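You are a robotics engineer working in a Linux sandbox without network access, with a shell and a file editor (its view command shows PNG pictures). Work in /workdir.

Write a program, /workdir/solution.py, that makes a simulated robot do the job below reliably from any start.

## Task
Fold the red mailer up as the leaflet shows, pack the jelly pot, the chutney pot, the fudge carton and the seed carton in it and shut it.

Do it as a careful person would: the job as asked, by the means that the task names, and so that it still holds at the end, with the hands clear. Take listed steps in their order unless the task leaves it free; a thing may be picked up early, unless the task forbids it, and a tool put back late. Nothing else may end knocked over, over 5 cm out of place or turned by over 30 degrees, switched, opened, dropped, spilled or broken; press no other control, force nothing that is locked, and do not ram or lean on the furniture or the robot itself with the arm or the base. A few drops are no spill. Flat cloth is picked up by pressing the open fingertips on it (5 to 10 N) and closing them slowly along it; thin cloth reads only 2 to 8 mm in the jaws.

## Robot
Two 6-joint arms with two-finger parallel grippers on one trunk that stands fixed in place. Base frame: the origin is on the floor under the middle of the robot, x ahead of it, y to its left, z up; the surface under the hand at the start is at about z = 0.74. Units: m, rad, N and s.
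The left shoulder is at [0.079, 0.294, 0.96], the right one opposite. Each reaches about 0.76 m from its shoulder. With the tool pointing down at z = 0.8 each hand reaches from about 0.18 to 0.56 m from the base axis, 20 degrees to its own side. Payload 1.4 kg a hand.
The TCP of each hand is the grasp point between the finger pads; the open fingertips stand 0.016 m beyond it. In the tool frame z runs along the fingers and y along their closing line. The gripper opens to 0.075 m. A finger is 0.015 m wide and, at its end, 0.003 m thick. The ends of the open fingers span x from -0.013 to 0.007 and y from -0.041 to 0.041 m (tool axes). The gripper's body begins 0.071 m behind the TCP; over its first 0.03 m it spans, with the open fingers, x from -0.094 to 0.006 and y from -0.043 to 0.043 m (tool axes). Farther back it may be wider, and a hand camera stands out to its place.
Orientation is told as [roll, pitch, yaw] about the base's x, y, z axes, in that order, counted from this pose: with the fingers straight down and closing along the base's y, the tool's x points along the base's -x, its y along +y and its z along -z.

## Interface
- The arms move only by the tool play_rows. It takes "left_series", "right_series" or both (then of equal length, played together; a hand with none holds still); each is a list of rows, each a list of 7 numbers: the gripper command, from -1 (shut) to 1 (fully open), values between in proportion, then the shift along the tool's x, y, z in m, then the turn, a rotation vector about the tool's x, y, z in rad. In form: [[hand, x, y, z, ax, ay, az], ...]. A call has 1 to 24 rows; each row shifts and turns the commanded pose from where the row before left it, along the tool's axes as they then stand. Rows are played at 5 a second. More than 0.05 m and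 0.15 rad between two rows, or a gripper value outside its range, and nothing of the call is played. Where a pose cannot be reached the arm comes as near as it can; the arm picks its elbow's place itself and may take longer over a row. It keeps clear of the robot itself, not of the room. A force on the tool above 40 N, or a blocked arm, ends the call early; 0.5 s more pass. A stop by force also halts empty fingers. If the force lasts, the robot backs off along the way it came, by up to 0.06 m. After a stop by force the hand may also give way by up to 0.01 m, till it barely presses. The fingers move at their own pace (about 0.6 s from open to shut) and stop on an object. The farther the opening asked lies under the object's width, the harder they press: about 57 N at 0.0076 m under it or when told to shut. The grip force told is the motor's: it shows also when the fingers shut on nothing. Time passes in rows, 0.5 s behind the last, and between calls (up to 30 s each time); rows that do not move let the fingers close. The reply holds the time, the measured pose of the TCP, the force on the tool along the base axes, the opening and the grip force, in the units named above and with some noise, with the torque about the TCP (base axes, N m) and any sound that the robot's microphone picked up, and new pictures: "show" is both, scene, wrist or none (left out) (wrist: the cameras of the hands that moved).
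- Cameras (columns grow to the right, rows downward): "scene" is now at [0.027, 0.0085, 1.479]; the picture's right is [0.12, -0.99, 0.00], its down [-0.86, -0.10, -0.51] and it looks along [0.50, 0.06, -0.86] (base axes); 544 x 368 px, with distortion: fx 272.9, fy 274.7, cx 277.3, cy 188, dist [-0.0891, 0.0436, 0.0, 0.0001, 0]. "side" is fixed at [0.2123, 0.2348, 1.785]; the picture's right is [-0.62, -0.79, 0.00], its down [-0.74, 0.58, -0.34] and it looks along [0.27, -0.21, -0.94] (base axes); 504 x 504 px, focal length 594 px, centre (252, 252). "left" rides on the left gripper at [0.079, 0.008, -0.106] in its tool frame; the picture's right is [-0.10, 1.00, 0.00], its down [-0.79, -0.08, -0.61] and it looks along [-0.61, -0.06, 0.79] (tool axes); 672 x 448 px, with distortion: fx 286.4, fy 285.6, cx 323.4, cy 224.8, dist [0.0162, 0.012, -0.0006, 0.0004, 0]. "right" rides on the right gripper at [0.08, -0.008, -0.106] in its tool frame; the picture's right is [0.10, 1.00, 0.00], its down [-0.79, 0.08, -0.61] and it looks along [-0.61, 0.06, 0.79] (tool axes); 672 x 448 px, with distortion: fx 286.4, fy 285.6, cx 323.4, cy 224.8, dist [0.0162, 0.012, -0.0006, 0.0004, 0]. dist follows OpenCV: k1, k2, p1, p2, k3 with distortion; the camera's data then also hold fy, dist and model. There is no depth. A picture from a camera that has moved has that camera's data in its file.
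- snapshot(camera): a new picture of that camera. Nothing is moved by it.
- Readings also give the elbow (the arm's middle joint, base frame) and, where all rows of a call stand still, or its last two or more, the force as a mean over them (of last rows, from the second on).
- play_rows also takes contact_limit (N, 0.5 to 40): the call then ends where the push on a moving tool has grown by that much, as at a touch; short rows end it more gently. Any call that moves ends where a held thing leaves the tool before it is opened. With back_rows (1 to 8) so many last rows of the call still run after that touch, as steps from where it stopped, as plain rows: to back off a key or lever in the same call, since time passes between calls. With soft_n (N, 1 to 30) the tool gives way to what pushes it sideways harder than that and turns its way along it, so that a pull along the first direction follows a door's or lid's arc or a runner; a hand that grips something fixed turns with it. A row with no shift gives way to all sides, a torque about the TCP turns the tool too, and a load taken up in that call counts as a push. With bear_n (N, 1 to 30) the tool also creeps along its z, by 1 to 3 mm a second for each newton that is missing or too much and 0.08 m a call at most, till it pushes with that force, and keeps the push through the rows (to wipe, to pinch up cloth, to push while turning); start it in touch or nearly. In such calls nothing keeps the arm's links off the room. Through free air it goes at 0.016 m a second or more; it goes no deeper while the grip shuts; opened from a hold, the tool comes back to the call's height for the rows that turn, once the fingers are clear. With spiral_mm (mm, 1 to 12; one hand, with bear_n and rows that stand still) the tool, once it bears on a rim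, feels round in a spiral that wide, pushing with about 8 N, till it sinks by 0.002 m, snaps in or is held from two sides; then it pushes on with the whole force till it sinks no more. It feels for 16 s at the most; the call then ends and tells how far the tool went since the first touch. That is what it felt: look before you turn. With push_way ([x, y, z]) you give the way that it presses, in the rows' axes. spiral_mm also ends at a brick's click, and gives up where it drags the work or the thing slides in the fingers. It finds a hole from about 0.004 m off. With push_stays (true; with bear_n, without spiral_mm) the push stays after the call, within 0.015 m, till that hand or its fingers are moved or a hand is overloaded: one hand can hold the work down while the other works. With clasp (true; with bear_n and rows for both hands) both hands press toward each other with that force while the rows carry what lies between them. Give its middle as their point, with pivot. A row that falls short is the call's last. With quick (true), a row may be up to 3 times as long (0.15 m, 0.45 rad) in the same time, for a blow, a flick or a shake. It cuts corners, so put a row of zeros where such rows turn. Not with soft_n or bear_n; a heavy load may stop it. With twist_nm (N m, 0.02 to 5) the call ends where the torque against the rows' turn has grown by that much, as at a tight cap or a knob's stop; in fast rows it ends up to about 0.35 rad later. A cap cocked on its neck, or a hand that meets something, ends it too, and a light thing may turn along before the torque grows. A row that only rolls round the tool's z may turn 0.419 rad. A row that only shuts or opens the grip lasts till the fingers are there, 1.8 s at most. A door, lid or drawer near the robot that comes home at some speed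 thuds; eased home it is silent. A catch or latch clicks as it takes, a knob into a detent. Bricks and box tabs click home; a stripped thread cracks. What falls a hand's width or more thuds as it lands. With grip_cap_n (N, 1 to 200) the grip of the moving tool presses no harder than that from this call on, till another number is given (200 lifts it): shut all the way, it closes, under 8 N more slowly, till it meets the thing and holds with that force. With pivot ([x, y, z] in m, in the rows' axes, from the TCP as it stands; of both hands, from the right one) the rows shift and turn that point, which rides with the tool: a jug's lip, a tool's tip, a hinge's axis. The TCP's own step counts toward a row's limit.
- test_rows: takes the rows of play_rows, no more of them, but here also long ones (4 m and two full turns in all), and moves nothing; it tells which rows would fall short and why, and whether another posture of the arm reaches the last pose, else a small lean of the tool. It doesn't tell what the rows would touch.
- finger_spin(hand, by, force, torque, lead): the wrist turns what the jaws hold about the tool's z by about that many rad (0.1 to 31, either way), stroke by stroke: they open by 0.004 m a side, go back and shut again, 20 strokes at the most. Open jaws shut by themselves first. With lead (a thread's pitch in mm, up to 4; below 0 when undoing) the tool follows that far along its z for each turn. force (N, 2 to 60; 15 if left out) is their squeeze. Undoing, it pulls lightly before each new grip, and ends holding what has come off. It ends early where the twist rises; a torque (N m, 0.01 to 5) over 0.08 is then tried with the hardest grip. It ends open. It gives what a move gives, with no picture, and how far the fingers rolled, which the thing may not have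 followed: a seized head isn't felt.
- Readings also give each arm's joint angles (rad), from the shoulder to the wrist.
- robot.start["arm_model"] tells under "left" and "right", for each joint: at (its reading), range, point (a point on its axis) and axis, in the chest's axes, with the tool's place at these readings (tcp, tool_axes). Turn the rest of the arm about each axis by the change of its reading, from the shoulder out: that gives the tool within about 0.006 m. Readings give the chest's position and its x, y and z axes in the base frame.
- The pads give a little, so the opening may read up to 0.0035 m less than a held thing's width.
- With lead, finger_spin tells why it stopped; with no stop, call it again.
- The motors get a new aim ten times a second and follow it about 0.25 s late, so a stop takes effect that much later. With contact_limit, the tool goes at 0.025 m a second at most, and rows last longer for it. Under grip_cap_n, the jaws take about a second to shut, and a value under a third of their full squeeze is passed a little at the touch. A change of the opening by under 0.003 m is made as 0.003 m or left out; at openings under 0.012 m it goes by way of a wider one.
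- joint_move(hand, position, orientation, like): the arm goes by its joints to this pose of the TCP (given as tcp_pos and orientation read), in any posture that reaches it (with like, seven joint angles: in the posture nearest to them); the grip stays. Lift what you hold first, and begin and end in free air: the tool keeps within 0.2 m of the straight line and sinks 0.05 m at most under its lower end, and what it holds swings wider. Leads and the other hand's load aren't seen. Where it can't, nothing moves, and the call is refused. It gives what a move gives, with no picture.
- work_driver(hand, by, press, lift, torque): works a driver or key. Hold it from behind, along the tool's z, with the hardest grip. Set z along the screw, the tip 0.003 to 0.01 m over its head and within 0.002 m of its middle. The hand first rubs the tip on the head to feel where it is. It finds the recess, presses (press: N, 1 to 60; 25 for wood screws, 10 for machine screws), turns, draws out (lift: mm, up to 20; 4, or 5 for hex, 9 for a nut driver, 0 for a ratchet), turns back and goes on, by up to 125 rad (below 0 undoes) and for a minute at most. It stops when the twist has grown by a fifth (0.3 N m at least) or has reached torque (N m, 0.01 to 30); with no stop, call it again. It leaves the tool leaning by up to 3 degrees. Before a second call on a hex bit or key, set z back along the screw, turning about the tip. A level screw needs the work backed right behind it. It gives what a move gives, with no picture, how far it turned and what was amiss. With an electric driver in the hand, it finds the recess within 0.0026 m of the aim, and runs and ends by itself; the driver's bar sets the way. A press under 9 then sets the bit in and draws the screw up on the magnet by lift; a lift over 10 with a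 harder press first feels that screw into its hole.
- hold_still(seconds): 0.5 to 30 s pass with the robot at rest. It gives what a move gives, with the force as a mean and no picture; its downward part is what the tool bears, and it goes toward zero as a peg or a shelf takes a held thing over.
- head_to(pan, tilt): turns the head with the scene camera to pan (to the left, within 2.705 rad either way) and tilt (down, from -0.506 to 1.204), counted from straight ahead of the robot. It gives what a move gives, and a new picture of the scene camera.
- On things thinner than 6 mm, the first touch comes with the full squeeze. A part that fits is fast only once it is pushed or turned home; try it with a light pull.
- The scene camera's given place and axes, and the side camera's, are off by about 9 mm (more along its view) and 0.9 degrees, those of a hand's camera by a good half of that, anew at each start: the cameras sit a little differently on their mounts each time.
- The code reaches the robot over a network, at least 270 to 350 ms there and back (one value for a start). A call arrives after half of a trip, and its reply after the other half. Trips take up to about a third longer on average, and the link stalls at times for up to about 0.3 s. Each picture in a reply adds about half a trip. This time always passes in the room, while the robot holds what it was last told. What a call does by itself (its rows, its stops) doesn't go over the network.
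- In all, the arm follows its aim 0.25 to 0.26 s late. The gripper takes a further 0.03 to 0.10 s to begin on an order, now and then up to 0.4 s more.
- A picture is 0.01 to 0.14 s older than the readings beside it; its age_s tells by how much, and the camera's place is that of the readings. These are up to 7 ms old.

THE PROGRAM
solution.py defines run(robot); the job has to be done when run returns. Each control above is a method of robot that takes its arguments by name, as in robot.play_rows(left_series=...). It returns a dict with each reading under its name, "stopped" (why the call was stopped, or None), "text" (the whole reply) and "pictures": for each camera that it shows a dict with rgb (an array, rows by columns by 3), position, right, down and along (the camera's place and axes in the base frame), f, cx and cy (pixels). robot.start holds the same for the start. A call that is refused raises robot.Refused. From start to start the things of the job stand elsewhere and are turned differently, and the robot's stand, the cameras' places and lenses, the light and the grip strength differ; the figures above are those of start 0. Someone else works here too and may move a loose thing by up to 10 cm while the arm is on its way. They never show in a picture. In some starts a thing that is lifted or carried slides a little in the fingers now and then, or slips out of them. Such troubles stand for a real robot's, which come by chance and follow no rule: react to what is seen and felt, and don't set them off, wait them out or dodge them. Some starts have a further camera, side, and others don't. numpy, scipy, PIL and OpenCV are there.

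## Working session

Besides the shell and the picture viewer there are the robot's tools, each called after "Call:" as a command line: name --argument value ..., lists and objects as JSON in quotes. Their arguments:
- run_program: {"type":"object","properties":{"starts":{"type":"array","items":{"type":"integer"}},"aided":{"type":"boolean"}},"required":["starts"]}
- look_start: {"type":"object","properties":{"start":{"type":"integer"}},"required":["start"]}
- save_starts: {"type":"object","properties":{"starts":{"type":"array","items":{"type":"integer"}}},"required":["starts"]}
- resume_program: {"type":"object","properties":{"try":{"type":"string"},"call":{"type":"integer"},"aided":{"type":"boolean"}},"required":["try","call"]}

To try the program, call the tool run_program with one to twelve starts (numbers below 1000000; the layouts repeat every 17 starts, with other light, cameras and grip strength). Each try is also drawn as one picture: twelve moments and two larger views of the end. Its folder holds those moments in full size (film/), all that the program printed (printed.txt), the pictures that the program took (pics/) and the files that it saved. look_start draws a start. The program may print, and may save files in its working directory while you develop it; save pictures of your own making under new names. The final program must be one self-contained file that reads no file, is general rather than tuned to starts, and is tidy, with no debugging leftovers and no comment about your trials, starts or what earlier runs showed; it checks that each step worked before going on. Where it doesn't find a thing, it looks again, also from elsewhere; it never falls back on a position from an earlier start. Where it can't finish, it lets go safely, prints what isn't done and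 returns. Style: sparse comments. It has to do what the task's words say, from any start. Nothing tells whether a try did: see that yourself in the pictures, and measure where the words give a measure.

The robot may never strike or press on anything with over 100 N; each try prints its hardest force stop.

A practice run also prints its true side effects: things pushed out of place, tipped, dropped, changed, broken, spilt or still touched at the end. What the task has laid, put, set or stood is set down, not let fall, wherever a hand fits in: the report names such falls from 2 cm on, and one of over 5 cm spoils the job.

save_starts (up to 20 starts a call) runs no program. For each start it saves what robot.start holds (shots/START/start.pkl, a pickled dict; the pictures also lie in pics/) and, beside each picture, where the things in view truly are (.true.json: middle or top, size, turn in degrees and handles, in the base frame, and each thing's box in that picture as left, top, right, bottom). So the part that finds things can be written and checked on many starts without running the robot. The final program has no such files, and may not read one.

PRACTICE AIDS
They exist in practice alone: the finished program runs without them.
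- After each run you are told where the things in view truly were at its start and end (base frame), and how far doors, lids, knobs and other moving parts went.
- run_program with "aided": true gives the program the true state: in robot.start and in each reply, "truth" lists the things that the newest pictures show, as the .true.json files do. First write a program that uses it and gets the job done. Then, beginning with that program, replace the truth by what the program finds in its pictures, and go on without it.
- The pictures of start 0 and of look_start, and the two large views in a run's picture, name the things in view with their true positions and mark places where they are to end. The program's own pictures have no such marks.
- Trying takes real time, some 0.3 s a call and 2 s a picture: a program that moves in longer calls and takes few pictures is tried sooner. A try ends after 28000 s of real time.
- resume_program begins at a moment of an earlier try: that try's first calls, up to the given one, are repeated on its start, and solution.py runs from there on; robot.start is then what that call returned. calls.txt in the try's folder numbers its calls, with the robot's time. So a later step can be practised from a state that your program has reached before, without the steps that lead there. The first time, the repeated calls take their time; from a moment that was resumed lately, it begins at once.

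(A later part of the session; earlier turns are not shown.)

Call:
run_program --starts '[0,2,3,5,9,11,12,14]' --aided true

```text
start 0: the program ran to its end; ended at 635 s after 322 calls; force stops 1, the hardest at 40 N; side effects: none; picture: runs/062_start0/film.png
truly, at the start (base frame, m): red mailer middle [0.458, 0.014, 0.741], turned 86.0 degrees; jelly pot middle [0.567, 0.356, 0.756], turned -75.0 degrees; red mailer inside top [0.454, 0.014, 0.743], turned 86.0 degrees; chutney pot middle [0.376, 0.307, 0.756], turned 141.0 degrees; fudge carton middle [0.553, -0.221, 0.75], turned -166.0 degrees; seed carton middle [0.343, -0.291, 0.749], turned -130.0 degrees; red mailer right back ear middle [0.381, 0.146, 0.741], turned to 0.0 degrees (shut 90.0, open 0.0); red mailer right lid wing middle [0.291, 0.14, 0.741], turned to 0.0 degrees (shut 90.0, open 0.0); red mailer left lid wing middle [0.274, -0.086, 0.741], turned to 0.0 degrees (shut 90.0, open 0.0); red mailer left back ear middle [0.361, -0.105, 0.741], turned to 0.0 degrees (shut 90.0, open 0.0); red mailer right wall top middle [0.47, 0.178, 0.741], turned to 0.0 degrees (shut 90.0, open 0.0); red mailer right inner wall middle [0.473, 0.21, 0.741], turned to 0.0 degrees (shut 90.0, open 0.0); red mailer right outer wall middle [0.468, 0.146, 0.741], turned to -0.0 degrees (shut 90.0, open 0.0); red mailer back wall middle [0.37, 0.02, 0.741], turned to -0.0 degrees (shut 90.0, open 0.0); red mailer lid middle [0.284, 0.027, 0.741], turned to -0.0 degrees (shut 90.0, open 0.0); red mailer left wall top middle [0.445, -0.151, 0.741], turned to 0.0 degrees (shut 90.0, open 0.0)
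truly, at the end (base frame, m): red mailer middle [0.343, -0.231, 0.742], turned -6.0 degrees; jelly pot middle [0.392, 0.451, 0.756], turned -56.0 degrees; red mailer inside top [0.343, -0.227, 0.743], turned -6.0 degrees; chutney pot middle [0.292, 0.499, 0.756], turned -178.0 degrees; fudge carton middle [0.493, -0.473, 0.75], turned 158.0 degrees; seed carton middle [0.389, -0.446, 0.749], turned 156.0 degrees; red mailer lid middle [0.355, -0.108, 0.836], turned to 9.8 degrees (shut 90.0, open 0.0); red mailer front wall middle [0.337, -0.287, 0.77], turned to 96.1 degrees (shut 90.0, open 0.0); red mailer tuck flap middle [0.359, -0.067, 0.908], turned to 0.1 degrees (shut 90.0, open 0.0); red mailer back wall middle [0.35, -0.154, 0.764], turned to 50.7 degrees (shut 90.0, open 0.0); red mailer left lid wing middle [0.242, -0.096, 0.837], turned to 0.1 degrees (shut 90.0, open 0.0); red mailer right lid wing middle [0.468, -0.118, 0.838], turned to 1.1 degrees (shut 90.0, open 0.0); red mailer left front ear middle [0.217, -0.293, 0.771], turned to -42.0 degrees (shut 90.0, open 0.0); red mailer right front ear middle [0.457, -0.314, 0.771], turned to -35.2 degrees (shut 90.0, open 0.0); red mailer left back ear middle [0.225, -0.143, 0.763], turned to 0.1 degrees (shut 90.0, open 0.0); red mailer right back ear middle [0.476, -0.167, 0.763], turned to 0.1 degrees (shut 90.0, open 0.0)
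truly, parts that move: red mailer right back ear turns from 90 (shut) to 0 (open) degrees: 0 at the start, 0 to 0.3 on the way, 0.1 at the end; red mailer right lid wing turns from 90 (shut) to 0 (open) degrees: 0 at the start, 0 to 3.2 on the way, 1.1 at the end; red mailer left lid wing turns from 90 (shut) to 0 (open) degrees: 0 at the start, 0 to 0.3 on the way, 0.1 at the end; red mailer left back ear turns from 90 (shut) to 0 (open) degrees: 0 at the start, 0 to 0.3 on the way, 0.1 at the end; red mailer right wall top turns from 90 (shut) to 0 (open) degrees: 0 at the start, -0.2 to 0.4 on the way, -0.2 at the end; red mailer right inner wall turns from 90 (shut) to 0 (open) degrees: 0 at the start, 0 to 0.2 on the way, 0.2 at the end; red mailer right outer wall turns from 90 (shut) to 0 (open) degrees: -0 at the start, -0 to 1 on the way, 0.1 at the end; red mailer back wall turns from 90 (shut) to 0 (open) degrees: -0 at the start, -0.1 to 97.9 on the way, 50.7 at the end
cal@1 room@58 drag@124 ends@147 FAILED #322 Trouble('the back wall does not stay up') | wrong [240, 258, 267] t 633 real 940 front=96 back=51 lid=10 fearR=-35 fearL=-42

start 2: the program ran to its end; ended at 803 s after 447 calls; force stops 1, the hardest at 40 N; side effects: gift mailer front is still touched; gift mailer left inner is still touched; picture: runs/062_start2/film.png
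truly, at the start (base frame, m): red mailer middle [0.421, 0.091, 0.741], turned -121.0 degrees; jelly pot middle [0.417, 0.463, 0.756], turned -19.0 degrees; red mailer inside top [0.424, 0.089, 0.743], turned -121.0 degrees; chutney pot middle [0.453, 0.342, 0.756], turned 159.0 degrees; fudge carton middle [0.355, -0.297, 0.75], turned 103.0 degrees; seed carton middle [0.461, -0.35, 0.749], turned 33.0 degrees; red mailer front wall middle [0.345, 0.136, 0.741], turned to 0.0 degrees (shut 90.0, open 0.0); red mailer left front ear middle [0.411, 0.244, 0.741], turned to -0.0 degrees (shut 90.0, open 0.0); red mailer right inner wall middle [0.319, -0.077, 0.741], turned to 0.0 degrees (shut 90.0, open 0.0); red mailer right wall top middle [0.335, -0.05, 0.741], turned to 0.0 degrees (shut 90.0, open 0.0); red mailer right front ear middle [0.281, 0.028, 0.741], turned to -0.0 degrees (shut 90.0, open 0.0); red mailer right outer wall middle [0.352, -0.023, 0.741], turned to -0.0 degrees (shut 90.0, open 0.0); red mailer left outer wall middle [0.489, 0.204, 0.741], turned to -0.0 degrees (shut 90.0, open 0.0); red mailer left wall top middle [0.506, 0.232, 0.741], turned to 0.0 degrees (shut 90.0, open 0.0); red mailer left inner wall middle [0.522, 0.259, 0.741], turned to 0.0 degrees (shut 90.0, open 0.0); red mailer right back ear middle [0.43, -0.062, 0.741], turned to 0.0 degrees (shut 90.0, open 0.0)
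truly, at the end (base frame, m): red mailer middle [0.408, 0.014, 0.744], turned -89.0 degrees; jelly pot middle [0.417, 0.463, 0.756], turned -19.0 degrees; red mailer inside top [0.412, 0.014, 0.745], turned -89.0 degrees; chutney pot middle [0.326, 0.509, 0.756], turned -169.0 degrees; fudge carton middle [0.427, -0.544, 0.75], turned 145.0 degrees; seed carton middle [0.397, -0.443, 0.749], turned -23.0 degrees; red mailer left inner wall middle [0.408, 0.111, 0.808], turned to 74.6 degrees (shut 90.0, open 0.0); red mailer right front ear middle [0.377, -0.083, 0.773], turned to 96.8 degrees (shut 90.0, open 0.0); red mailer left wall top middle [0.407, 0.14, 0.8], turned to 30.1 degrees (shut 90.0, open 0.0); red mailer left front ear middle [0.373, 0.113, 0.773], turned to 89.6 degrees (shut 90.0, open 0.0); red mailer front wall middle [0.349, 0.013, 0.774], turned to 87.9 degrees (shut 90.0, open 0.0); red mailer left outer wall middle [0.407, 0.129, 0.77], turned to 67.0 degrees (shut 90.0, open 0.0); red mailer left back ear middle [0.445, 0.116, 0.774], turned to 87.5 degrees (shut 90.0, open 0.0); red mailer left lid wing middle [0.48, 0.129, 0.857], turned to 0.7 degrees (shut 90.0, open 0.0); red mailer right outer wall middle [0.411, -0.118, 0.744], turned to 0.5 degrees (shut 90.0, open 0.0); red mailer right back ear middle [0.45, -0.086, 0.774], turned to 86.4 degrees (shut 90.0, open 0.0)
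truly, parts that move: red mailer front wall turns from 90 (shut) to 0 (open) degrees: 0 at the start, 0 to 137.7 on the way, 87.9 at the end; red mailer left front ear turns from 90 (shut) to 0 (open) degrees: -0 at the start, -6.1 to 166.6 on the way, 89.6 at the end; red mailer right inner wall turns from 90 (shut) to 0 (open) degrees: 0 at the start, 0 to 0.1 on the way, 0.1 at the end; red mailer right wall top turns from 90 (shut) to 0 (open) degrees: 0 at the start, 0 to 0.2 on the way, 0.1 at the end; red mailer right front ear turns from 90 (shut) to 0 (open) degrees: -0 at the start, -6.1 to 164.6 on the way, 96.8 at the end; red mailer right outer wall turns from 90 (shut) to 0 (open) degrees: -0 at the start, -0 to 3.1 on the way, 0.5 at the end; red mailer left outer wall turns from 90 (shut) to 0 (open) degrees: -0 at the start, -0 to 91.1 on the way, 67 at the end; red mailer left wall top turns from 90 (shut) to 0 (open) degrees: 0 at the start, 0 to 66.6 on the way, 30.1 at the end
cal@1 room@58 drag@108 ends@121 turn@238 earsR@257 earsL@316 sideL@377 FAILED #447 Trouble('a side wall does not lock') | wrong [410] t 802 real 1220 front=88 back=83 lid=8 fearR=97 bearR=86 fearL=90 bearL=88 outerL=67 topL=30 innerL=75

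start 3: the program ran to its end; ended at 812 s after 438 calls; force stops 0; side effects: gift mailer front is still touched; gift mailer left inner is still touched; picture: runs/062_start3/film.png
truly, at the start (base frame, m): red mailer middle [0.35, -0.067, 0.741], turned 8.0 degrees; jelly pot middle [0.228, 0.238, 0.756], turned -139.0 degrees; red mailer inside top [0.35, -0.063, 0.743], turned 8.0 degrees; chutney pot middle [0.332, 0.264, 0.756], turned 80.0 degrees; fudge carton middle [0.351, -0.333, 0.75], turned -131.0 degrees; seed carton middle [0.438, -0.341, 0.749], turned -140.0 degrees; red mailer front wall middle [0.363, -0.154, 0.741], turned to 0.0 degrees (shut 90.0, open 0.0); red mailer lid middle [0.325, 0.106, 0.741], turned to -0.0 degrees (shut 90.0, open 0.0); red mailer back wall middle [0.338, 0.02, 0.741], turned to -0.0 degrees (shut 90.0, open 0.0); red mailer tuck flap middle [0.314, 0.188, 0.741], turned to -0.0 degrees (shut 90.0, open 0.0); red mailer left lid wing middle [0.213, 0.091, 0.741], turned to 0.0 degrees (shut 90.0, open 0.0); red mailer left front ear middle [0.238, -0.17, 0.741], turned to -0.0 degrees (shut 90.0, open 0.0); red mailer right lid wing middle [0.438, 0.123, 0.741], turned to 0.0 degrees (shut 90.0, open 0.0); red mailer left back ear middle [0.213, 0.001, 0.741], turned to 0.0 degrees (shut 90.0, open 0.0); red mailer right front ear middle [0.487, -0.135, 0.741], turned to -0.0 degrees (shut 90.0, open 0.0); red mailer right back ear middle [0.463, 0.037, 0.741], turned to 0.0 degrees (shut 90.0, open 0.0)
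truly, at the end (base frame, m): red mailer middle [0.409, 0.001, 0.742], turned -88.0 degrees; jelly pot middle [0.308, 0.496, 0.756], turned -95.0 degrees; red mailer inside top [0.413, 0.001, 0.743], turned -88.0 degrees; chutney pot middle [0.407, 0.447, 0.756], turned 111.0 degrees; fudge carton middle [0.324, -0.523, 0.75], turned 140.0 degrees; seed carton middle [0.401, -0.45, 0.749], turned 154.0 degrees; red mailer left inner wall middle [0.407, 0.089, 0.803], turned to 66.0 degrees (shut 90.0, open 0.0); red mailer left wall top middle [0.406, 0.119, 0.801], turned to 41.8 degrees (shut 90.0, open 0.0); red mailer right front ear middle [0.379, -0.096, 0.769], turned to 99.8 degrees (shut 90.0, open 0.0); red mailer left front ear middle [0.374, 0.1, 0.769], turned to 89.5 degrees (shut 90.0, open 0.0); red mailer left outer wall middle [0.406, 0.112, 0.77], turned to 73.8 degrees (shut 90.0, open 0.0); red mailer front wall middle [0.35, -0.001, 0.77], turned to 89.9 degrees (shut 90.0, open 0.0); red mailer left back ear middle [0.444, 0.103, 0.773], turned to 86.5 degrees (shut 90.0, open 0.0); red mailer left lid wing middle [0.474, 0.116, 0.858], turned to 1.4 degrees (shut 90.0, open 0.0); red mailer right outer wall middle [0.413, -0.132, 0.742], turned to 0.6 degrees (shut 90.0, open 0.0); red mailer right back ear middle [0.449, -0.1, 0.773], turned to 86.3 degrees (shut 90.0, open 0.0)
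truly, parts that move: red mailer front wall turns from 90 (shut) to 0 (open) degrees: 0 at the start, 0 to 137.4 on the way, 89.9 at the end; red mailer lid turns from 90 (shut) to 0 (open) degrees: -0 at the start, -0 to 24.1 on the way, 7.5 at the end; red mailer back wall turns from 90 (shut) to 0 (open) degrees: -0 at the start, -0.1 to 139.6 on the way, 82.1 at the end; red mailer tuck flap turns from 90 (shut) to 0 (open) degrees: -0 at the start, -0 to 5.2 on the way, 0.3 at the end; red mailer left lid wing turns from 90 (shut) to 0 (open) degrees: 0 at the start, 0 to 2.3 on the way, 1.4 at the end; red mailer left front ear turns from 90 (shut) to 0 (open) degrees: -0 at the start, -5.5 to 163 on the way, 89.5 at the end; red mailer right lid wing turns from 90 (shut) to 0 (open) degrees: 0 at the start, 0 to 0.2 on the way, 0.1 at the end; red mailer left back ear turns from 90 (shut) to 0 (open) degrees: 0 at the start, -7.6 to 146.9 on the way, 86.5 at the end
cal@1 room@58 drag@132 ends@149 turn@266 earsR@285 earsL@343 sideL@404 FAILED #438 Trouble('the left hand finds no free way') | wrong [192, 438] t 810 real 1243 front=90 back=82 lid=8 fearR=100 bearR=86 fearL=90 bearL=86 outerL=74 topL=42 innerL=66

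start 5: the program ran to its end; ended at 359 s after 216 calls; force stops 1, the hardest at 40 N; side effects: none; picture: runs/062_start5/film.png
truly, at the start (base frame, m): red mailer middle [0.462, -0.146, 0.741], turned -68.0 degrees; jelly pot middle [0.492, 0.144, 0.756], turned 25.0 degrees; red mailer inside top [0.466, -0.144, 0.743], turned -68.0 degrees; chutney pot middle [0.449, 0.257, 0.756], turned 133.0 degrees; fudge carton middle [0.631, -0.511, 0.75], turned 178.0 degrees; seed carton middle [0.49, -0.484, 0.749], turned 171.0 degrees; red mailer right front ear middle [0.43, -0.295, 0.741], turned to -0.0 degrees (shut 90.0, open 0.0); red mailer left inner wall middle [0.388, 0.037, 0.741], turned to 0.0 degrees (shut 90.0, open 0.0); red mailer right inner wall middle [0.537, -0.328, 0.741], turned to 0.0 degrees (shut 90.0, open 0.0)
truly, at the end (base frame, m): red mailer middle [0.462, -0.146, 0.741], turned -68.0 degrees; jelly pot middle [0.492, 0.144, 0.756], turned 25.0 degrees; red mailer inside top [0.466, -0.144, 0.743], turned -68.0 degrees; chutney pot middle [0.449, 0.257, 0.756], turned 133.0 degrees; fudge carton middle [0.631, -0.511, 0.75], turned 178.0 degrees; seed carton middle [0.396, -0.474, 0.749], turned 153.0 degrees; red mailer right front ear middle [0.43, -0.295, 0.741], turned to -0.0 degrees (shut 90.0, open 0.0); red mailer right inner wall middle [0.537, -0.328, 0.741], turned to 0.0 degrees (shut 90.0, open 0.0); red mailer right wall top middle [0.525, -0.298, 0.741], turned to 0.0 degrees (shut 90.0, open 0.0); red mailer right outer wall middle [0.512, -0.268, 0.741], turned to -0.0 degrees (shut 90.0, open 0.0)
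truly, parts that move: red mailer right front ear turns from 90 (shut) to 0 (open) degrees: -0 at the start, -0 to -0 on the way, -0 at the end; red mailer left inner wall turns from 90 (shut) to 0 (open) degrees: 0 at the start, 0 to 0 on the way, 0 at the end; red mailer right inner wall turns from 90 (shut) to 0 (open) degrees: 0 at the start, 0 to 0 on the way, 0 at the end; red mailer right wall top turns from 90 (shut) to 0 (open) degrees: 0 at the start, 0 to 0 on the way, 0 at the end; red mailer right outer wall turns from 90 (shut) to 0 (open) degrees: -0 at the start, -0 to -0 on the way, -0 at the end; red mailer front wall turns from 90 (shut) to 0 (open) degrees: 0 at the start, 0 to 0 on the way, 0 at the end; red mailer left wall top turns from 90 (shut) to 0 (open) degrees: 0 at the start, 0 to 0 on the way, 0 at the end; red mailer left outer wall turns from 90 (shut) to 0 (open) degrees: -0 at the start, -0 to -0 on the way, -0 at the end
cal@1 room@58 FAILED #216 Trouble('the goods cannot be moved out of the way') | wrong [] t 358 real 523

start 9: the program ran to its end; ended at 1035 s after 582 calls; force stops 1, the hardest at 40 N; side effects: gift mailer left inner is still touched; picture: runs/062_start9/film.png
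truly, at the start (base frame, m): red mailer middle [0.377, -0.114, 0.741], turned -80.0 degrees; jelly pot middle [0.328, 0.328, 0.756], turned -15.0 degrees; red mailer inside top [0.381, -0.114, 0.743], turned -80.0 degrees; chutney pot middle [0.538, 0.393, 0.756], turned 62.0 degrees; fudge carton middle [0.326, -0.467, 0.75], turned 87.0 degrees; seed carton middle [0.398, -0.538, 0.749], turned -38.0 degrees; red mailer left front ear middle [0.27, -0.005, 0.741], turned to -0.0 degrees (shut 90.0, open 0.0); red mailer left wall top middle [0.349, 0.048, 0.741], turned to 0.0 degrees (shut 90.0, open 0.0); red mailer left inner wall middle [0.343, 0.079, 0.741], turned to 0.0 degrees (shut 90.0, open 0.0); red mailer left outer wall middle [0.354, 0.016, 0.741], turned to -0.0 degrees (shut 90.0, open 0.0); red mailer front wall middle [0.291, -0.13, 0.741], turned to 0.0 degrees (shut 90.0, open 0.0); red mailer left back ear middle [0.441, 0.025, 0.741], turned to 0.0 degrees (shut 90.0, open 0.0); red mailer right front ear middle [0.314, -0.253, 0.741], turned to -0.0 degrees (shut 90.0, open 0.0); red mailer right outer wall middle [0.4, -0.245, 0.741], turned to -0.0 degrees (shut 90.0, open 0.0); red mailer right wall top middle [0.406, -0.277, 0.741], turned to 0.0 degrees (shut 90.0, open 0.0); red mailer right inner wall middle [0.412, -0.308, 0.741], turned to 0.0 degrees (shut 90.0, open 0.0)
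truly, at the end (base frame, m): red mailer middle [0.405, -0.086, 0.742], turned -92.0 degrees; red mailer inside top [0.409, -0.086, 0.743], turned -92.0 degrees; chutney pot middle [0.39, 0.443, 0.756], turned 75.0 degrees; fudge carton middle [0.326, -0.467, 0.75], turned 87.0 degrees; seed carton middle [0.398, -0.538, 0.749], turned -38.0 degrees; red mailer left inner wall middle [0.41, 0.082, 0.772], turned to 69.7 degrees (shut 90.0, open 0.0); red mailer left wall top middle [0.41, 0.079, 0.743], turned to 21.0 degrees (shut 90.0, open 0.0); red mailer left outer wall middle [0.409, 0.047, 0.742], turned to -0.8 degrees (shut 90.0, open 0.0); red mailer left front ear middle [0.369, 0.02, 0.774], turned to 79.6 degrees (shut 90.0, open 0.0); red mailer right front ear middle [0.363, -0.186, 0.774], turned to 86.4 degrees (shut 90.0, open 0.0); red mailer right back ear middle [0.44, -0.19, 0.773], turned to 82.4 degrees (shut 90.0, open 0.0); red mailer right lid wing middle [0.469, -0.201, 0.857], turned to 1.4 degrees (shut 90.0, open 0.0); red mailer left back ear middle [0.447, 0.021, 0.773], turned to 71.9 degrees (shut 90.0, open 0.0); red mailer right outer wall middle [0.401, -0.218, 0.742], turned to 0.9 degrees (shut 90.0, open 0.0); red mailer right wall top middle [0.4, -0.251, 0.742], turned to -0.0 degrees (shut 90.0, open 0.0); red mailer right inner wall middle [0.4, -0.282, 0.743], turned to 0.1 degrees (shut 90.0, open 0.0)
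truly, parts that move: red mailer left front ear turns from 90 (shut) to 0 (open) degrees: -0 at the start, -7.2 to 167.9 on the way, 79.6 at the end; red mailer left wall top turns from 90 (shut) to 0 (open) degrees: 0 at the start, 0 to 74.5 on the way, 21 at the end; red mailer left inner wall turns from 90 (shut) to 0 (open) degrees: 0 at the start, 0 to 110.3 on the way, 69.7 at the end; red mailer left outer wall turns from 90 (shut) to 0 (open) degrees: -0 at the start, -19.8 to 90.1 on the way, -0.8 at the end; red mailer front wall turns from 90 (shut) to 0 (open) degrees: 0 at the start, 0 to 138.2 on the way, 80 at the end; red mailer left back ear turns from 90 (shut) to 0 (open) degrees: 0 at the start, -7 to 150.5 on the way, 71.9 at the end; red mailer right front ear turns from 90 (shut) to 0 (open) degrees: -0 at the start, -7.2 to 168.4 on the way, 86.4 at the end; red mailer right outer wall turns from 90 (shut) to 0 (open) degrees: -0 at the start, -0 to 3.7 on the way, 0.9 at the end
cal@1 room@58 drag@92 ends@111 turn@227 earsR@244 earsL@306 sideL@368 sideR@473 FAILED #582 Trouble('a side wall does not lock') | wrong [155, 450, 460, 476, 482] t 1034 real 1554 front=80 back=83 lid=10 fearR=86 bearR=82 fearL=80 bearL=72 topL=21 innerL=70 wingL=17

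start 11: the program ran to its end; ended at 159 s after 78 calls; force stops 0; side effects: none; picture: runs/062_start11/film.png
truly, at the start (base frame, m): red mailer middle [0.336, 0.114, 0.741], turned -88.0 degrees; jelly pot middle [0.248, 0.305, 0.756], turned -34.0 degrees; red mailer inside top [0.34, 0.114, 0.743], turned -88.0 degrees; chutney pot middle [0.571, 0.255, 0.756], turned -123.0 degrees; fudge carton middle [0.343, -0.198, 0.75], turned 40.0 degrees; seed carton middle [0.302, -0.301, 0.749], turned -172.0 degrees; red mailer right front ear middle [0.254, -0.015, 0.741], turned to -0.0 degrees (shut 90.0, open 0.0); red mailer left outer wall middle [0.331, 0.247, 0.741], turned to -0.0 degrees (shut 90.0, open 0.0); red mailer left wall top middle [0.33, 0.279, 0.741], turned to 0.0 degrees (shut 90.0, open 0.0); red mailer left inner wall middle [0.328, 0.311, 0.741], turned to 0.0 degrees (shut 90.0, open 0.0); red mailer left back ear middle [0.418, 0.244, 0.741], turned to 0.0 degrees (shut 90.0, open 0.0); red mailer right wall top middle [0.342, -0.05, 0.741], turned to 0.0 degrees (shut 90.0, open 0.0); red mailer right outer wall middle [0.341, -0.018, 0.741], turned to -0.0 degrees (shut 90.0, open 0.0); red mailer right inner wall middle [0.344, -0.082, 0.741], turned to 0.0 degrees (shut 90.0, open 0.0); red mailer left front ear middle [0.244, 0.237, 0.741], turned to -0.0 degrees (shut 90.0, open 0.0); red mailer back wall middle [0.424, 0.118, 0.741], turned to -0.0 degrees (shut 90.0, open 0.0)
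truly, at the end (base frame, m): red mailer middle [0.336, 0.114, 0.741], turned -88.0 degrees; jelly pot middle [0.248, 0.305, 0.756], turned -34.0 degrees; red mailer inside top [0.34, 0.114, 0.743], turned -88.0 degrees; chutney pot middle [0.571, 0.255, 0.756], turned -123.0 degrees; fudge carton middle [0.343, -0.198, 0.75], turned 40.0 degrees; seed carton middle [0.302, -0.301, 0.749], turned -172.0 degrees; red mailer left inner wall middle [0.328, 0.311, 0.741], turned to 0.0 degrees (shut 90.0, open 0.0); red mailer left wall top middle [0.33, 0.279, 0.741], turned to 0.0 degrees (shut 90.0, open 0.0); red mailer left front ear middle [0.244, 0.237, 0.741], turned to -0.0 degrees (shut 90.0, open 0.0); red mailer left outer wall middle [0.331, 0.247, 0.741], turned to -0.0 degrees (shut 90.0, open 0.0); red mailer left back ear middle [0.418, 0.244, 0.741], turned to 0.0 degrees (shut 90.0, open 0.0)
truly, parts that move: red mailer right front ear turns from 90 (shut) to 0 (open) degrees: -0 at the start, -0 to -0 on the way, -0 at the end; red mailer left outer wall turns from 90 (shut) to 0 (open) degrees: -0 at the start, -0 to -0 on the way, -0 at the end; red mailer left wall top turns from 90 (shut) to 0 (open) degrees: 0 at the start, 0 to 0 on the way, 0 at the end; red mailer left inner wall turns from 90 (shut) to 0 (open) degrees: 0 at the start, 0 to 0 on the way, 0 at the end; red mailer left back ear turns from 90 (shut) to 0 (open) degrees: 0 at the start, 0 to 0 on the way, 0 at the end; red mailer right wall top turns from 90 (shut) to 0 (open) degrees: 0 at the start, 0 to 0 on the way, 0 at the end; red mailer right outer wall turns from 90 (shut) to 0 (open) degrees: -0 at the start, -0 to -0 on the way, -0 at the end; red mailer right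 inner wall turns from 90 (shut) to 0 (open) degrees: 0 at the start, 0 to 0 on the way, 0 at the end
cal@1 room@58 FAILED #78 Trouble('not to be seen: jelly pot, seed carton') | wrong [] t 158 real 235

start 12: the program ran to its end; ended at 840 s after 438 calls; force stops 2, the hardest at 40 N; side effects: gift mailer front is still touched; gift mailer left side is still touched; gift mailer left roll is still touched; gift mailer left inner is still touched; picture: runs/062_start12/film.png
truly, at the start (base frame, m): red mailer middle [0.317, 0.119, 0.741], turned -105.0 degrees; jelly pot middle [0.342, 0.572, 0.756], turned 47.0 degrees; red mailer inside top [0.321, 0.118, 0.743], turned -105.0 degrees; chutney pot middle [0.319, 0.477, 0.756], turned -28.0 degrees; fudge carton middle [0.293, -0.172, 0.75], turned -124.0 degrees; seed carton middle [0.414, -0.138, 0.749], turned -97.0 degrees; red mailer right outer wall middle [0.282, -0.009, 0.741], turned to -0.0 degrees (shut 90.0, open 0.0); red mailer right wall top middle [0.273, -0.04, 0.741], turned to 0.0 degrees (shut 90.0, open 0.0); red mailer right inner wall middle [0.265, -0.071, 0.741], turned to 0.0 degrees (shut 90.0, open 0.0); red mailer right front ear middle [0.2, 0.02, 0.741], turned to -0.0 degrees (shut 90.0, open 0.0); red mailer right back ear middle [0.367, -0.026, 0.741], turned to 0.0 degrees (shut 90.0, open 0.0); red mailer front wall middle [0.232, 0.142, 0.741], turned to 0.0 degrees (shut 90.0, open 0.0); red mailer left wall top middle [0.361, 0.278, 0.741], turned to 0.0 degrees (shut 90.0, open 0.0); red mailer left inner wall middle [0.369, 0.308, 0.741], turned to 0.0 degrees (shut 90.0, open 0.0); red mailer back wall middle [0.402, 0.095, 0.741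], turned to -0.0 degrees (shut 90.0, open 0.0); red mailer left outer wall middle [0.352, 0.247, 0.741], turned to -0.0 degrees (shut 90.0, open 0.0)
truly, at the end (base frame, m): red mailer middle [0.405, 0.031, 0.766], turned -88.0 degrees; jelly pot middle [0.342, 0.572, 0.756], turned 47.0 degrees; red mailer inside top [0.409, 0.031, 0.768], turned -88.0 degrees; chutney pot middle [0.319, 0.477, 0.756], turned -28.0 degrees; fudge carton middle [0.392, -0.444, 0.75], turned 155.0 degrees; red mailer left inner wall middle [0.402, 0.11, 0.839], turned to 125.6 degrees (shut 90.0, open 0.0); red mailer left front ear middle [0.368, 0.122, 0.814], turned to 89.5 degrees (shut 90.0, open 0.0); red mailer left outer wall middle [0.401, 0.133, 0.817], turned to 76.4 degrees (shut 90.0, open 0.0); red mailer left wall top middle [0.401, 0.135, 0.849], turned to -7.3 degrees (shut 90.0, open 0.0); red mailer right front ear middle [0.375, -0.069, 0.775], turned to 98.7 degrees (shut 90.0, open 0.0); red mailer left back ear middle [0.435, 0.126, 0.815], turned to 88.0 degrees (shut 90.0, open 0.0); red mailer front wall middle [0.346, 0.023, 0.795], turned to 89.1 degrees (shut 90.0, open 0.0); red mailer right outer wall middle [0.41, -0.099, 0.744], turned to 8.2 degrees (shut 90.0, open 0.0); red mailer right back ear middle [0.443, -0.072, 0.774], turned to 87.1 degrees (shut 90.0, open 0.0); red mailer left lid wing middle [0.46, 0.121, 0.903], turned to -1.3 degrees (shut 90.0, open 0.0); red mailer right wall top middle [0.411, -0.131, 0.742], turned to 1.9 degrees (shut 90.0, open 0.0)
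truly, parts that move: red mailer right outer wall turns from 90 (shut) to 0 (open) degrees: -0 at the start, -0 to 8.3 on the way, 8.2 at the end; red mailer right wall top turns from 90 (shut) to 0 (open) degrees: 0 at the start, -0.2 to 1.9 on the way, 1.9 at the end; red mailer right inner wall turns from 90 (shut) to 0 (open) degrees: 0 at the start, -0.1 to 0.1 on the way, 0.1 at the end; red mailer right front ear turns from 90 (shut) to 0 (open) degrees: -0 at the start, -6.7 to 169.4 on the way, 98.7 at the end; red mailer right back ear turns from 90 (shut) to 0 (open) degrees: 0 at the start, -7.1 to 148.4 on the way, 87.1 at the end; red mailer front wall turns from 90 (shut) to 0 (open) degrees: 0 at the start, 0 to 138 on the way, 89.1 at the end; red mailer left wall top turns from 90 (shut) to 0 (open) degrees: 0 at the start, -11.5 to 71.5 on the way, -7.3 at the end; red mailer left inner wall turns from 90 (shut) to 0 (open) degrees: 0 at the start, 0 to 125.6 on the way, 125.6 at the end
cal@1 room@58 drag@92 ends@115 turn@228 earsR@247 earsL@307 sideL@367 FAILED #438 Trouble('the left hand finds no free way') | wrong [157, 234, 401, 430, 438] t 838 real 1282 front=89 back=84 lid=8 fearR=99 bearR=87 outerR=8 fearL=90 bearL=88 outerL=76 topL=-7 innerL=126

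start 14: the program ran to its end; ended at 819 s after 465 calls; force stops 0; side effects: gift mailer front is still touched; gift mailer left side is still touched; gift mailer left inner is still touched; picture: runs/062_start14/film.png
truly, at the start (base frame, m): red mailer middle [0.342, 0.012, 0.741], turned -85.0 degrees; jelly pot middle [0.488, 0.517, 0.756], turned -53.0 degrees; red mailer inside top [0.346, 0.012, 0.743], turned -85.0 degrees; chutney pot middle [0.26, 0.367, 0.756], turned 62.0 degrees; fudge carton middle [0.232, -0.222, 0.75], turned 9.0 degrees; seed carton middle [0.521, -0.237, 0.749], turned 57.0 degrees; red mailer left inner wall middle [0.325, 0.208, 0.741], turned to 0.0 degrees (shut 90.0, open 0.0); red mailer left wall top middle [0.327, 0.176, 0.741], turned to 0.0 degrees (shut 90.0, open 0.0); red mailer left outer wall middle [0.33, 0.144, 0.741], turned to -0.0 degrees (shut 90.0, open 0.0); red mailer left front ear middle [0.244, 0.13, 0.741], turned to -0.0 degrees (shut 90.0, open 0.0); red mailer left back ear middle [0.417, 0.145, 0.741], turned to 0.0 degrees (shut 90.0, open 0.0); red mailer right inner wall middle [0.359, -0.184, 0.741], turned to 0.0 degrees (shut 90.0, open 0.0); red mailer left lid wing middle [0.507, 0.14, 0.741], turned to 0.0 degrees (shut 90.0, open 0.0); red mailer front wall middle [0.254, 0.004, 0.741], turned to 0.0 degrees (shut 90.0, open 0.0); red mailer right wall top middle [0.356, -0.153, 0.741], turned to 0.0 degrees (shut 90.0, open 0.0); red mailer back wall middle [0.43, 0.019, 0.741], turned to -0.0 degrees (shut 90.0, open 0.0)
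truly, at the end (base frame, m): red mailer middle [0.427, -0.048, 0.776], turned -91.0 degrees; jelly pot middle [0.488, 0.517, 0.756], turned -53.0 degrees; red mailer inside top [0.431, -0.048, 0.777], turned -91.0 degrees; chutney pot middle [0.321, 0.452, 0.756], turned 75.0 degrees; fudge carton middle [0.307, -0.495, 0.75], turned -39.0 degrees; seed carton middle [0.402, -0.441, 0.749], turned -23.0 degrees; red mailer left wall top middle [0.431, 0.097, 0.845], turned to 25.0 degrees (shut 90.0, open 0.0); red mailer left inner wall middle [0.43, 0.077, 0.83], turned to 154.9 degrees (shut 90.0, open 0.0); red mailer left outer wall middle [0.43, 0.074, 0.824], turned to 23.5 degrees (shut 90.0, open 0.0); red mailer right front ear middle [0.392, -0.148, 0.778], turned to 97.8 degrees (shut 90.0, open 0.0); red mailer left front ear middle [0.395, 0.037, 0.832], turned to 97.8 degrees (shut 90.0, open 0.0); red mailer front wall middle [0.367, -0.055, 0.805], turned to 85.9 degrees (shut 90.0, open 0.0); red mailer left back ear middle [0.468, 0.04, 0.833], turned to 87.3 degrees (shut 90.0, open 0.0); red mailer right outer wall middle [0.426, -0.176, 0.745], turned to 13.6 degrees (shut 90.0, open 0.0); red mailer right back ear middle [0.465, -0.154, 0.776], turned to 87.8 degrees (shut 90.0, open 0.0); red mailer right wall top middle [0.425, -0.208, 0.744], turned to 1.5 degrees (shut 90.0, open 0.0)
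truly, parts that move: red mailer left inner wall turns from 90 (shut) to 0 (open) degrees: 0 at the start, -0.1 to 154.9 on the way, 154.9 at the end; red mailer left wall top turns from 90 (shut) to 0 (open) degrees: 0 at the start, -16.4 to 68 on the way, 25 at the end; red mailer left outer wall turns from 90 (shut) to 0 (open) degrees: -0 at the start, -0 to 91.1 on the way, 23.5 at the end; red mailer left front ear turns from 90 (shut) to 0 (open) degrees: -0 at the start, -9.2 to 164.9 on the way, 97.8 at the end; red mailer left back ear turns from 90 (shut) to 0 (open) degrees: 0 at the start, -5.5 to 147.7 on the way, 87.3 at the end; red mailer right inner wall turns from 90 (shut) to 0 (open) degrees: 0 at the start, 0 to 0.2 on the way, 0.2 at the end; red mailer left lid wing turns from 90 (shut) to 0 (open) degrees: 0 at the start, -6 to 1.8 on the way, -1.3 at the end; red mailer front wall turns from 90 (shut) to 0 (open) degrees: 0 at the start, 0 to 139.2 on the way, 85.9 at the end
cal@1 room@58 drag@110 ends@128 turn@244 earsR@263 earsL@326 sideL@387 FAILED #465 Trouble('the mailer does not stay in its place') | wrong [171, 420, 452, 457, 461, 465] t 817 real 1255 front=86 back=80 lid=8 fearR=98 bearR=88 outerR=14 fearL=98 bearL=87 outerL=24 topL=25 innerL=155
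```

```bash
cd /workdir; for s in 2 3 12; do echo "#### $s"; ./lg 062_start$s sideL | head -32 | cut -c1-175; done
```

```text
#### 2
== sideL@377
#379 righted l[-100 52 93] F[-0.5 -3.1 -0.9] g0 r[54 -61 26] F[-0.4 0.1 -6.3] g2 | M[-2 -5 1] y1 t0 | lid=8 wingL=2
 look#384 d[-0 2] y0.6 hit 0.76 
#389 tipped l[-244 -1 6] F[-0.9 -0.6 0.7] g0 r[56 -58 39] F[-0.6 -0 0.2] g2 | M[1 0 13] y-1 t5 | front=86 back=80 tuck=-1 outerR=3
#391 down l[-208 2 6] F[0.6 -0.4 0.4] g0 r[56 -60 26] F[-0.7 0.2 -7 ] g2 | M[3 -1 1] y-2 t0 | front=90 outerR=1 outerL=7 topL=4 innerL=3
 look#394 d[-1 2] y0.4 hit 0.71 
 look#398 d[0 2] y-0.5 hit 0.65 
#398 upright l[-123 -3 89] F[0.9 -0.2 0 ] g40 | M[0 -2 1] y1 t0 | outerL=85 topL=7 innerL=6
#399 rolled l[-87 -1 32] F[-0.8 -0.7 -2.4] g40 | M[0 -2 1] y1 t0 | bearL=94 outerL=90 topL=67 innerL=69
#400 deep l[-92 -9 4] F[-0.7 -2 0.2] g28 | M[0 -2 1] y1 t0 | fearL=92 bearL=89 outerL=89 topL=62 innerL=99
#401 0 0.028 l[-93 -8 5] F[-0.6 -0.6 3.8] g28 | M[0 -2 2] y1 t0 | 
#402 4 0.022 l[-95 -7 6] F[-0.1 -0.5 2.3] g20 | M[0 -2 2] y1 t0 | innerL=106
#403 9 0.016 l[-98 -7 7] F[-0.4 -0.6 2.9] g15 | M[0 -2 2] y1 t0 | fearL=90 innerL=112
#404 9 0.011 l[-99 -7 7] F[0.2 -0.3 1.8] g13 | M[-1 -2 2] y1 t0 | innerL=113
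#405 4 0 l[-108 -7 7] F[0.3 -0.5 1.9] g9 | M[-7 -2 3] y1 t1 | topL=65 innerL=115
#406 0 0 l[-106 -6 7] F[-0.5 -0 2.4] g8 | M[-5 -1 2] y1 t0 | 
 look#410 d[-1 3] y0.3 hit 0.71 topL=37-15 innerL=70+17 WRONG
#410 let go l[-99 -5 69] F[-0 -0.5 1 ] g30 | M[1 -3 1] | bearL=88 outerL=66 topL=37 innerL=70
#412 righted l[-100 51 94] F[-0.6 -2.8 -0.2] g0 r[56 -61 26] F[0.3 0.2 -5.6] g2 | M[-1 -6 2] y2 t1 | outerL=51 topL=35 innerL=66
 look#417 d[0 2] y0.3 hit 0.64 
#420 rolled l[-78 13 63] F[4 7.6 -22.6] g40 | M[7 2 1] y-3 t0 | fearL=101 bearL=93 outerL=91 topL=49 innerL=58
#421 deep l[-83 11 54] F[4.3 10.6 -31.5] g28 | M[7 2 1] y-3 t0 | fearL=98 topL=39 innerL=69
 look#425 d[-1 1] y0.6 hit 0.70 
#425 let go l[-90 5 118] F[0.6 0.1 -1.5] g31 | M[1 -1 1] y-1 t0 | bearL=88 outerL=52 topL=35 innerL=66
#427 righted l[-100 51 94] F[-0.9 -3.2 -0 ] g0 r[54 -61 26] F[-0.6 0.4 -7 ] g2 | M[-1 -5 2] y1 t0 | 
 look#432 d[-1 1] y0.8 hit 0.71 bearL=88+6 
 >>#435 ['stopped in row 9 (left hand): the held thing left the tool; the commanded pose is now the measured one']
#436 rolled l[-84 -1 47] F[0.9 3.7 -11.9] g40 | M[1 0 2] y-1 t0 | fearL=112 bearL=121 outerL=91 innerL=82
 >>#437 ['stopped in row 6 (left hand): the force on the tool passed its limit at 40 N (the readings are from after the stop); the commanded pose is now the mea']
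#437 deep l[-100 -13 5] F[0 0 0] g29 | M[2 0 2] y-1 t0 | fearL=90 bearL=90 topL=52 innerL=118
#438 0 0.028 l[-92 -5 8] F[-0 0.1 0.9] g28 | M[2 2 2] y-1 t0 | back=83 outerL=89 topL=48 innerL=113
#439 4 0.022 l[-95 -5 8] F[0 -0.5 1.6] g20 | M[2 1 2] y-1 t0 | innerL=121
#### 3
== sideL@404
#407 righted l[-102 52 94] F[1.1 -2.5 -1.4] g0 r[55 -60 26] F[-0.2 0.1 -5.3] g2 | M[-2 -1 1] y1 t0 | lid=7 wingL=2
 look#412 d[-0 -2] y0.1 hit 0.70 
#417 tipped l[-244 -3 3] F[-0.3 0.2 0.5] g0 r[60 -57 39] F[-0.7 -0.1 0 ] g2 | M[2 4 13] y-0 t5 | front=86 back=81 outerR=3
#419 down l[-207 1 4] F[0.3 -0.1 0.9] g0 r[59 -58 27] F[-1.4 0.4 -7.8] g2 | M[4 3 2] | front=91 outerR=1 outerL=8 topL=4 innerL=4
 look#422 d[-2 -1] y-0.8 hit 0.69 
 look#426 d[-1 -1] y-0.2 hit 0.63 
#426 upright l[-122 -1 87] F[0.1 -0.5 0.9] g40 |  bearL=89 outerL=86 topL=6 innerL=6
#427 rolled l[-87 -2 31] F[-0.7 -0.2 -2.8] g40 |  bearL=94 outerL=90 topL=72 innerL=65
#428 deep l[-93 -11 5] F[-0.6 -0.7 -2.1] g28 |  fearL=92 bearL=89 outerL=89 innerL=91
#429 0 0.028 l[-92 -8 6] F[-0.2 0.8 0.8] g28 | M[1 2 2] | topL=70
#430 4 0.022 l[-95 -5 5] F[-0.9 -0.5 3.4] g20 | M[1 2 1] | fearL=90 innerL=99
#431 9 0.016 l[-97 -5 6] F[-0.8 -0.5 2.8] g16 | M[1 2 2] | innerL=105
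#432 9 0.011 l[-100 -6 6] F[0.2 0.2 0.7] g14 | M[-1 2 2] | 
#433 4 0 l[-109 -7 7] F[0.7 -0.1 0.6] g9 | M[-7 2 2] y1 t1 | innerL=110
#434 0 0 l[-107 -6 7] F[-0.2 0.2 1.6] g8 | M[-6 3 2] | outerL=90
 look#438 d[1 1] y-0.9 hit 0.66 topL=42+48 innerL=66-52 WRONG
#438 let go l[-102 -12 67] F[0.2 -0.2 0.9] g31 | M[-1 -1 2] y1 t0 | bearL=86 outerL=74 topL=42 innerL=66
Traceback (most recent call last):
 File "solution.py", line 1883, in stages
 f()
 ~^^
 File "solution.py", line 1915, in <lambda>
 def seq(*fs): return lambda: [f(*a) for f, *a in fs]
 ~^^^^
 File "solution.py", line 1647, in side_wall
 self.seat(hand)
 ~~~~~~~~~^^^^^^
 File "solution.py", line 1627, in seat
 self.hold(hand, vec(s * .083, 0, .0625), slant(s, 55, 0), -V, force=19)
 ~~~~~~~~~^^^^^^^^^^^^^^^^^^^^^^^^^^^^^^^^^^^^^^^^^^^^^^^^^^^^^^^^^^^^^^
 File "solution.py", line 1305, in hold
#### 12
== sideL@367
#370 righted l[-101 52 97] F[0.3 -2.7 -1.3] g0 r[55 -61 27] F[-0.8 0 -7.7] g2 | M[0 -4 2] y1 t0 | lid=8 wingL=2
 look#375 d[-1 2] y0.3 hit 0.67 
#380 tipped l[-245 -2 7] F[0.3 0.5 -0.4] g0 r[60 -56 39] F[-1.6 0 -2.1] g2 | M[5 3 13] y-1 t5 | front=86 back=81 outerR=3
#382 down l[-207 1 8] F[1 0.3 -0.1] g0 r[58 -57 28] F[-2.3 0.2 -10.7] g2 | M[5 2 2] y-1 t0 | front=89 outerR=1 outerL=8 topL=4 innerL=4
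 look#385 d[-1 2] y0.0 hit 0.63 
 look#389 d[-1 3] y-0.2 hit 0.58 
#389 upright l[-122 -5 88] F[1.1 0.3 0.1] g40 | M[1 -3 1] | outerL=86 topL=6 innerL=6
#390 rolled l[-88 -3 33] F[-0.6 0.1 -3.6] g40 | M[1 -3 1] | bearL=95 outerL=91 topL=72 innerL=63
#391 deep l[-94 -13 5] F[-0.7 -1.2 -0.2] g28 | M[1 -3 1] | fearL=91 bearL=89 outerL=89 topL=69 innerL=93
#392 0 0.028 l[-94 -12 5] F[-0.5 0.1 3.7] g28 | M[1 -3 1] | 
#393 4 0.022 l[-95 -9 6] F[-0.5 -0.2 2.8] g22 | M[1 -3 1] | topL=68 innerL=99
#394 9 0.016 l[-99 -9 7] F[-0.4 0.1 2.1] g16 | M[0 -3 2] | fearL=90 innerL=107
#395 9 0.011 l[-100 -9 7] F[0.2 0.3 1.2] g14 | M[-1 -3 2] | 
#396 4 0 l[-109 -10 8] F[0.7 -0 1.4] g9 | M[-7 -3 2] y0 t1 | topL=70 innerL=110
#397 0 0 l[-109 -10 7] F[-0.6 -0.7 4.9] g8 | M[-7 -3 2] y0 t1 | 
 look#401 d[-17 2] y-0.3 hit 0.30 innerL=66-6 outerL=63+19 fearL=90+6 WRONG
#401 let go l[-103 -5 72] F[-0 0.5 -0.4] g31 |  outerL=63 topL=40 innerL=66
#404 righted l[-102 51 95] F[0.7 -2.3 -0.8] g0 r[56 -59 27] F[-0.2 -0.1 -6.8] g2 | M[-2 -4 3] y2 t2 | front=91 tuck=-1 bearL=88 outerL=50 topL=39 innerL=63
 look#409 d[-1 2] y0.1 hit 0.68 outerL=50+7 
#412 rolled l[-85 -4 47] F[1.2 4.9 -13.6] g40 | M[1 -2 1] y-1 t0 | front=89 fearL=113 bearL=121 outerL=91 topL=37 innerL=79 wingL=0
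 >>#413 ['stopped in row 6 (left hand): the force on the tool passed its limit at 40 N (the readings are from after the stop); the commanded pose is now the mea']
#413 deep l[-101 -15 5] F[0 0 0] g25 | M[2 -1 2] y-1 t0 | fearL=90 bearL=90 topL=55 innerL=118
#414 0 0.028 l[-92 -6 9] F[0.1 0.7 -0 ] g28 | M[2 0 2] y-1 t0 | back=84 outerL=89 topL=51 innerL=109
#415 4 0.022 l[-94 -4 9] F[0.1 0.3 0.1] g22 | M[3 0 2] y-1 t0 | innerL=114
#416 9 0.016 l[-96 -5 9] F[-0.5 -0.1 1.4] g16 | M[3 1 2] y-1 t0 | topL=54 innerL=118
#417 9 0.011 l[-99 -6 10] F[0.9 0.6 -1.3] g13 | M[1 1 2] y-1 t1 | outerL=90 topL=56 innerL=120
#418 4 0 l[-105 -4 11] F[0.3 -0.3 0.3] g9 | M[-3 2 5] y-0 t2 | topL=60
#419 0 0 l[-103 -2 10] F[-0.8 -0.2 1.8] g8 | M[-1 4 5] y-1 t1 | innerL=118
 look#423 d[-1 4] y0.6 hit 0.53 innerL=72-6 
#423 let go l[-100 -14 71] F[-0.2 -0.2 1.9] g30 | M[1 -4 4] y-1 t2 | front=87 outerL=72 topL=33 innerL=72
#425 righted l[-101 46 91] F[0 -2.1 -0.6] g0 r[58 -67 31] F[-0.1 0.6 -8.1] g2 | M[2 -12 5] y0 t2 | front=92 outerL=52 topL=30 innerL=68
```

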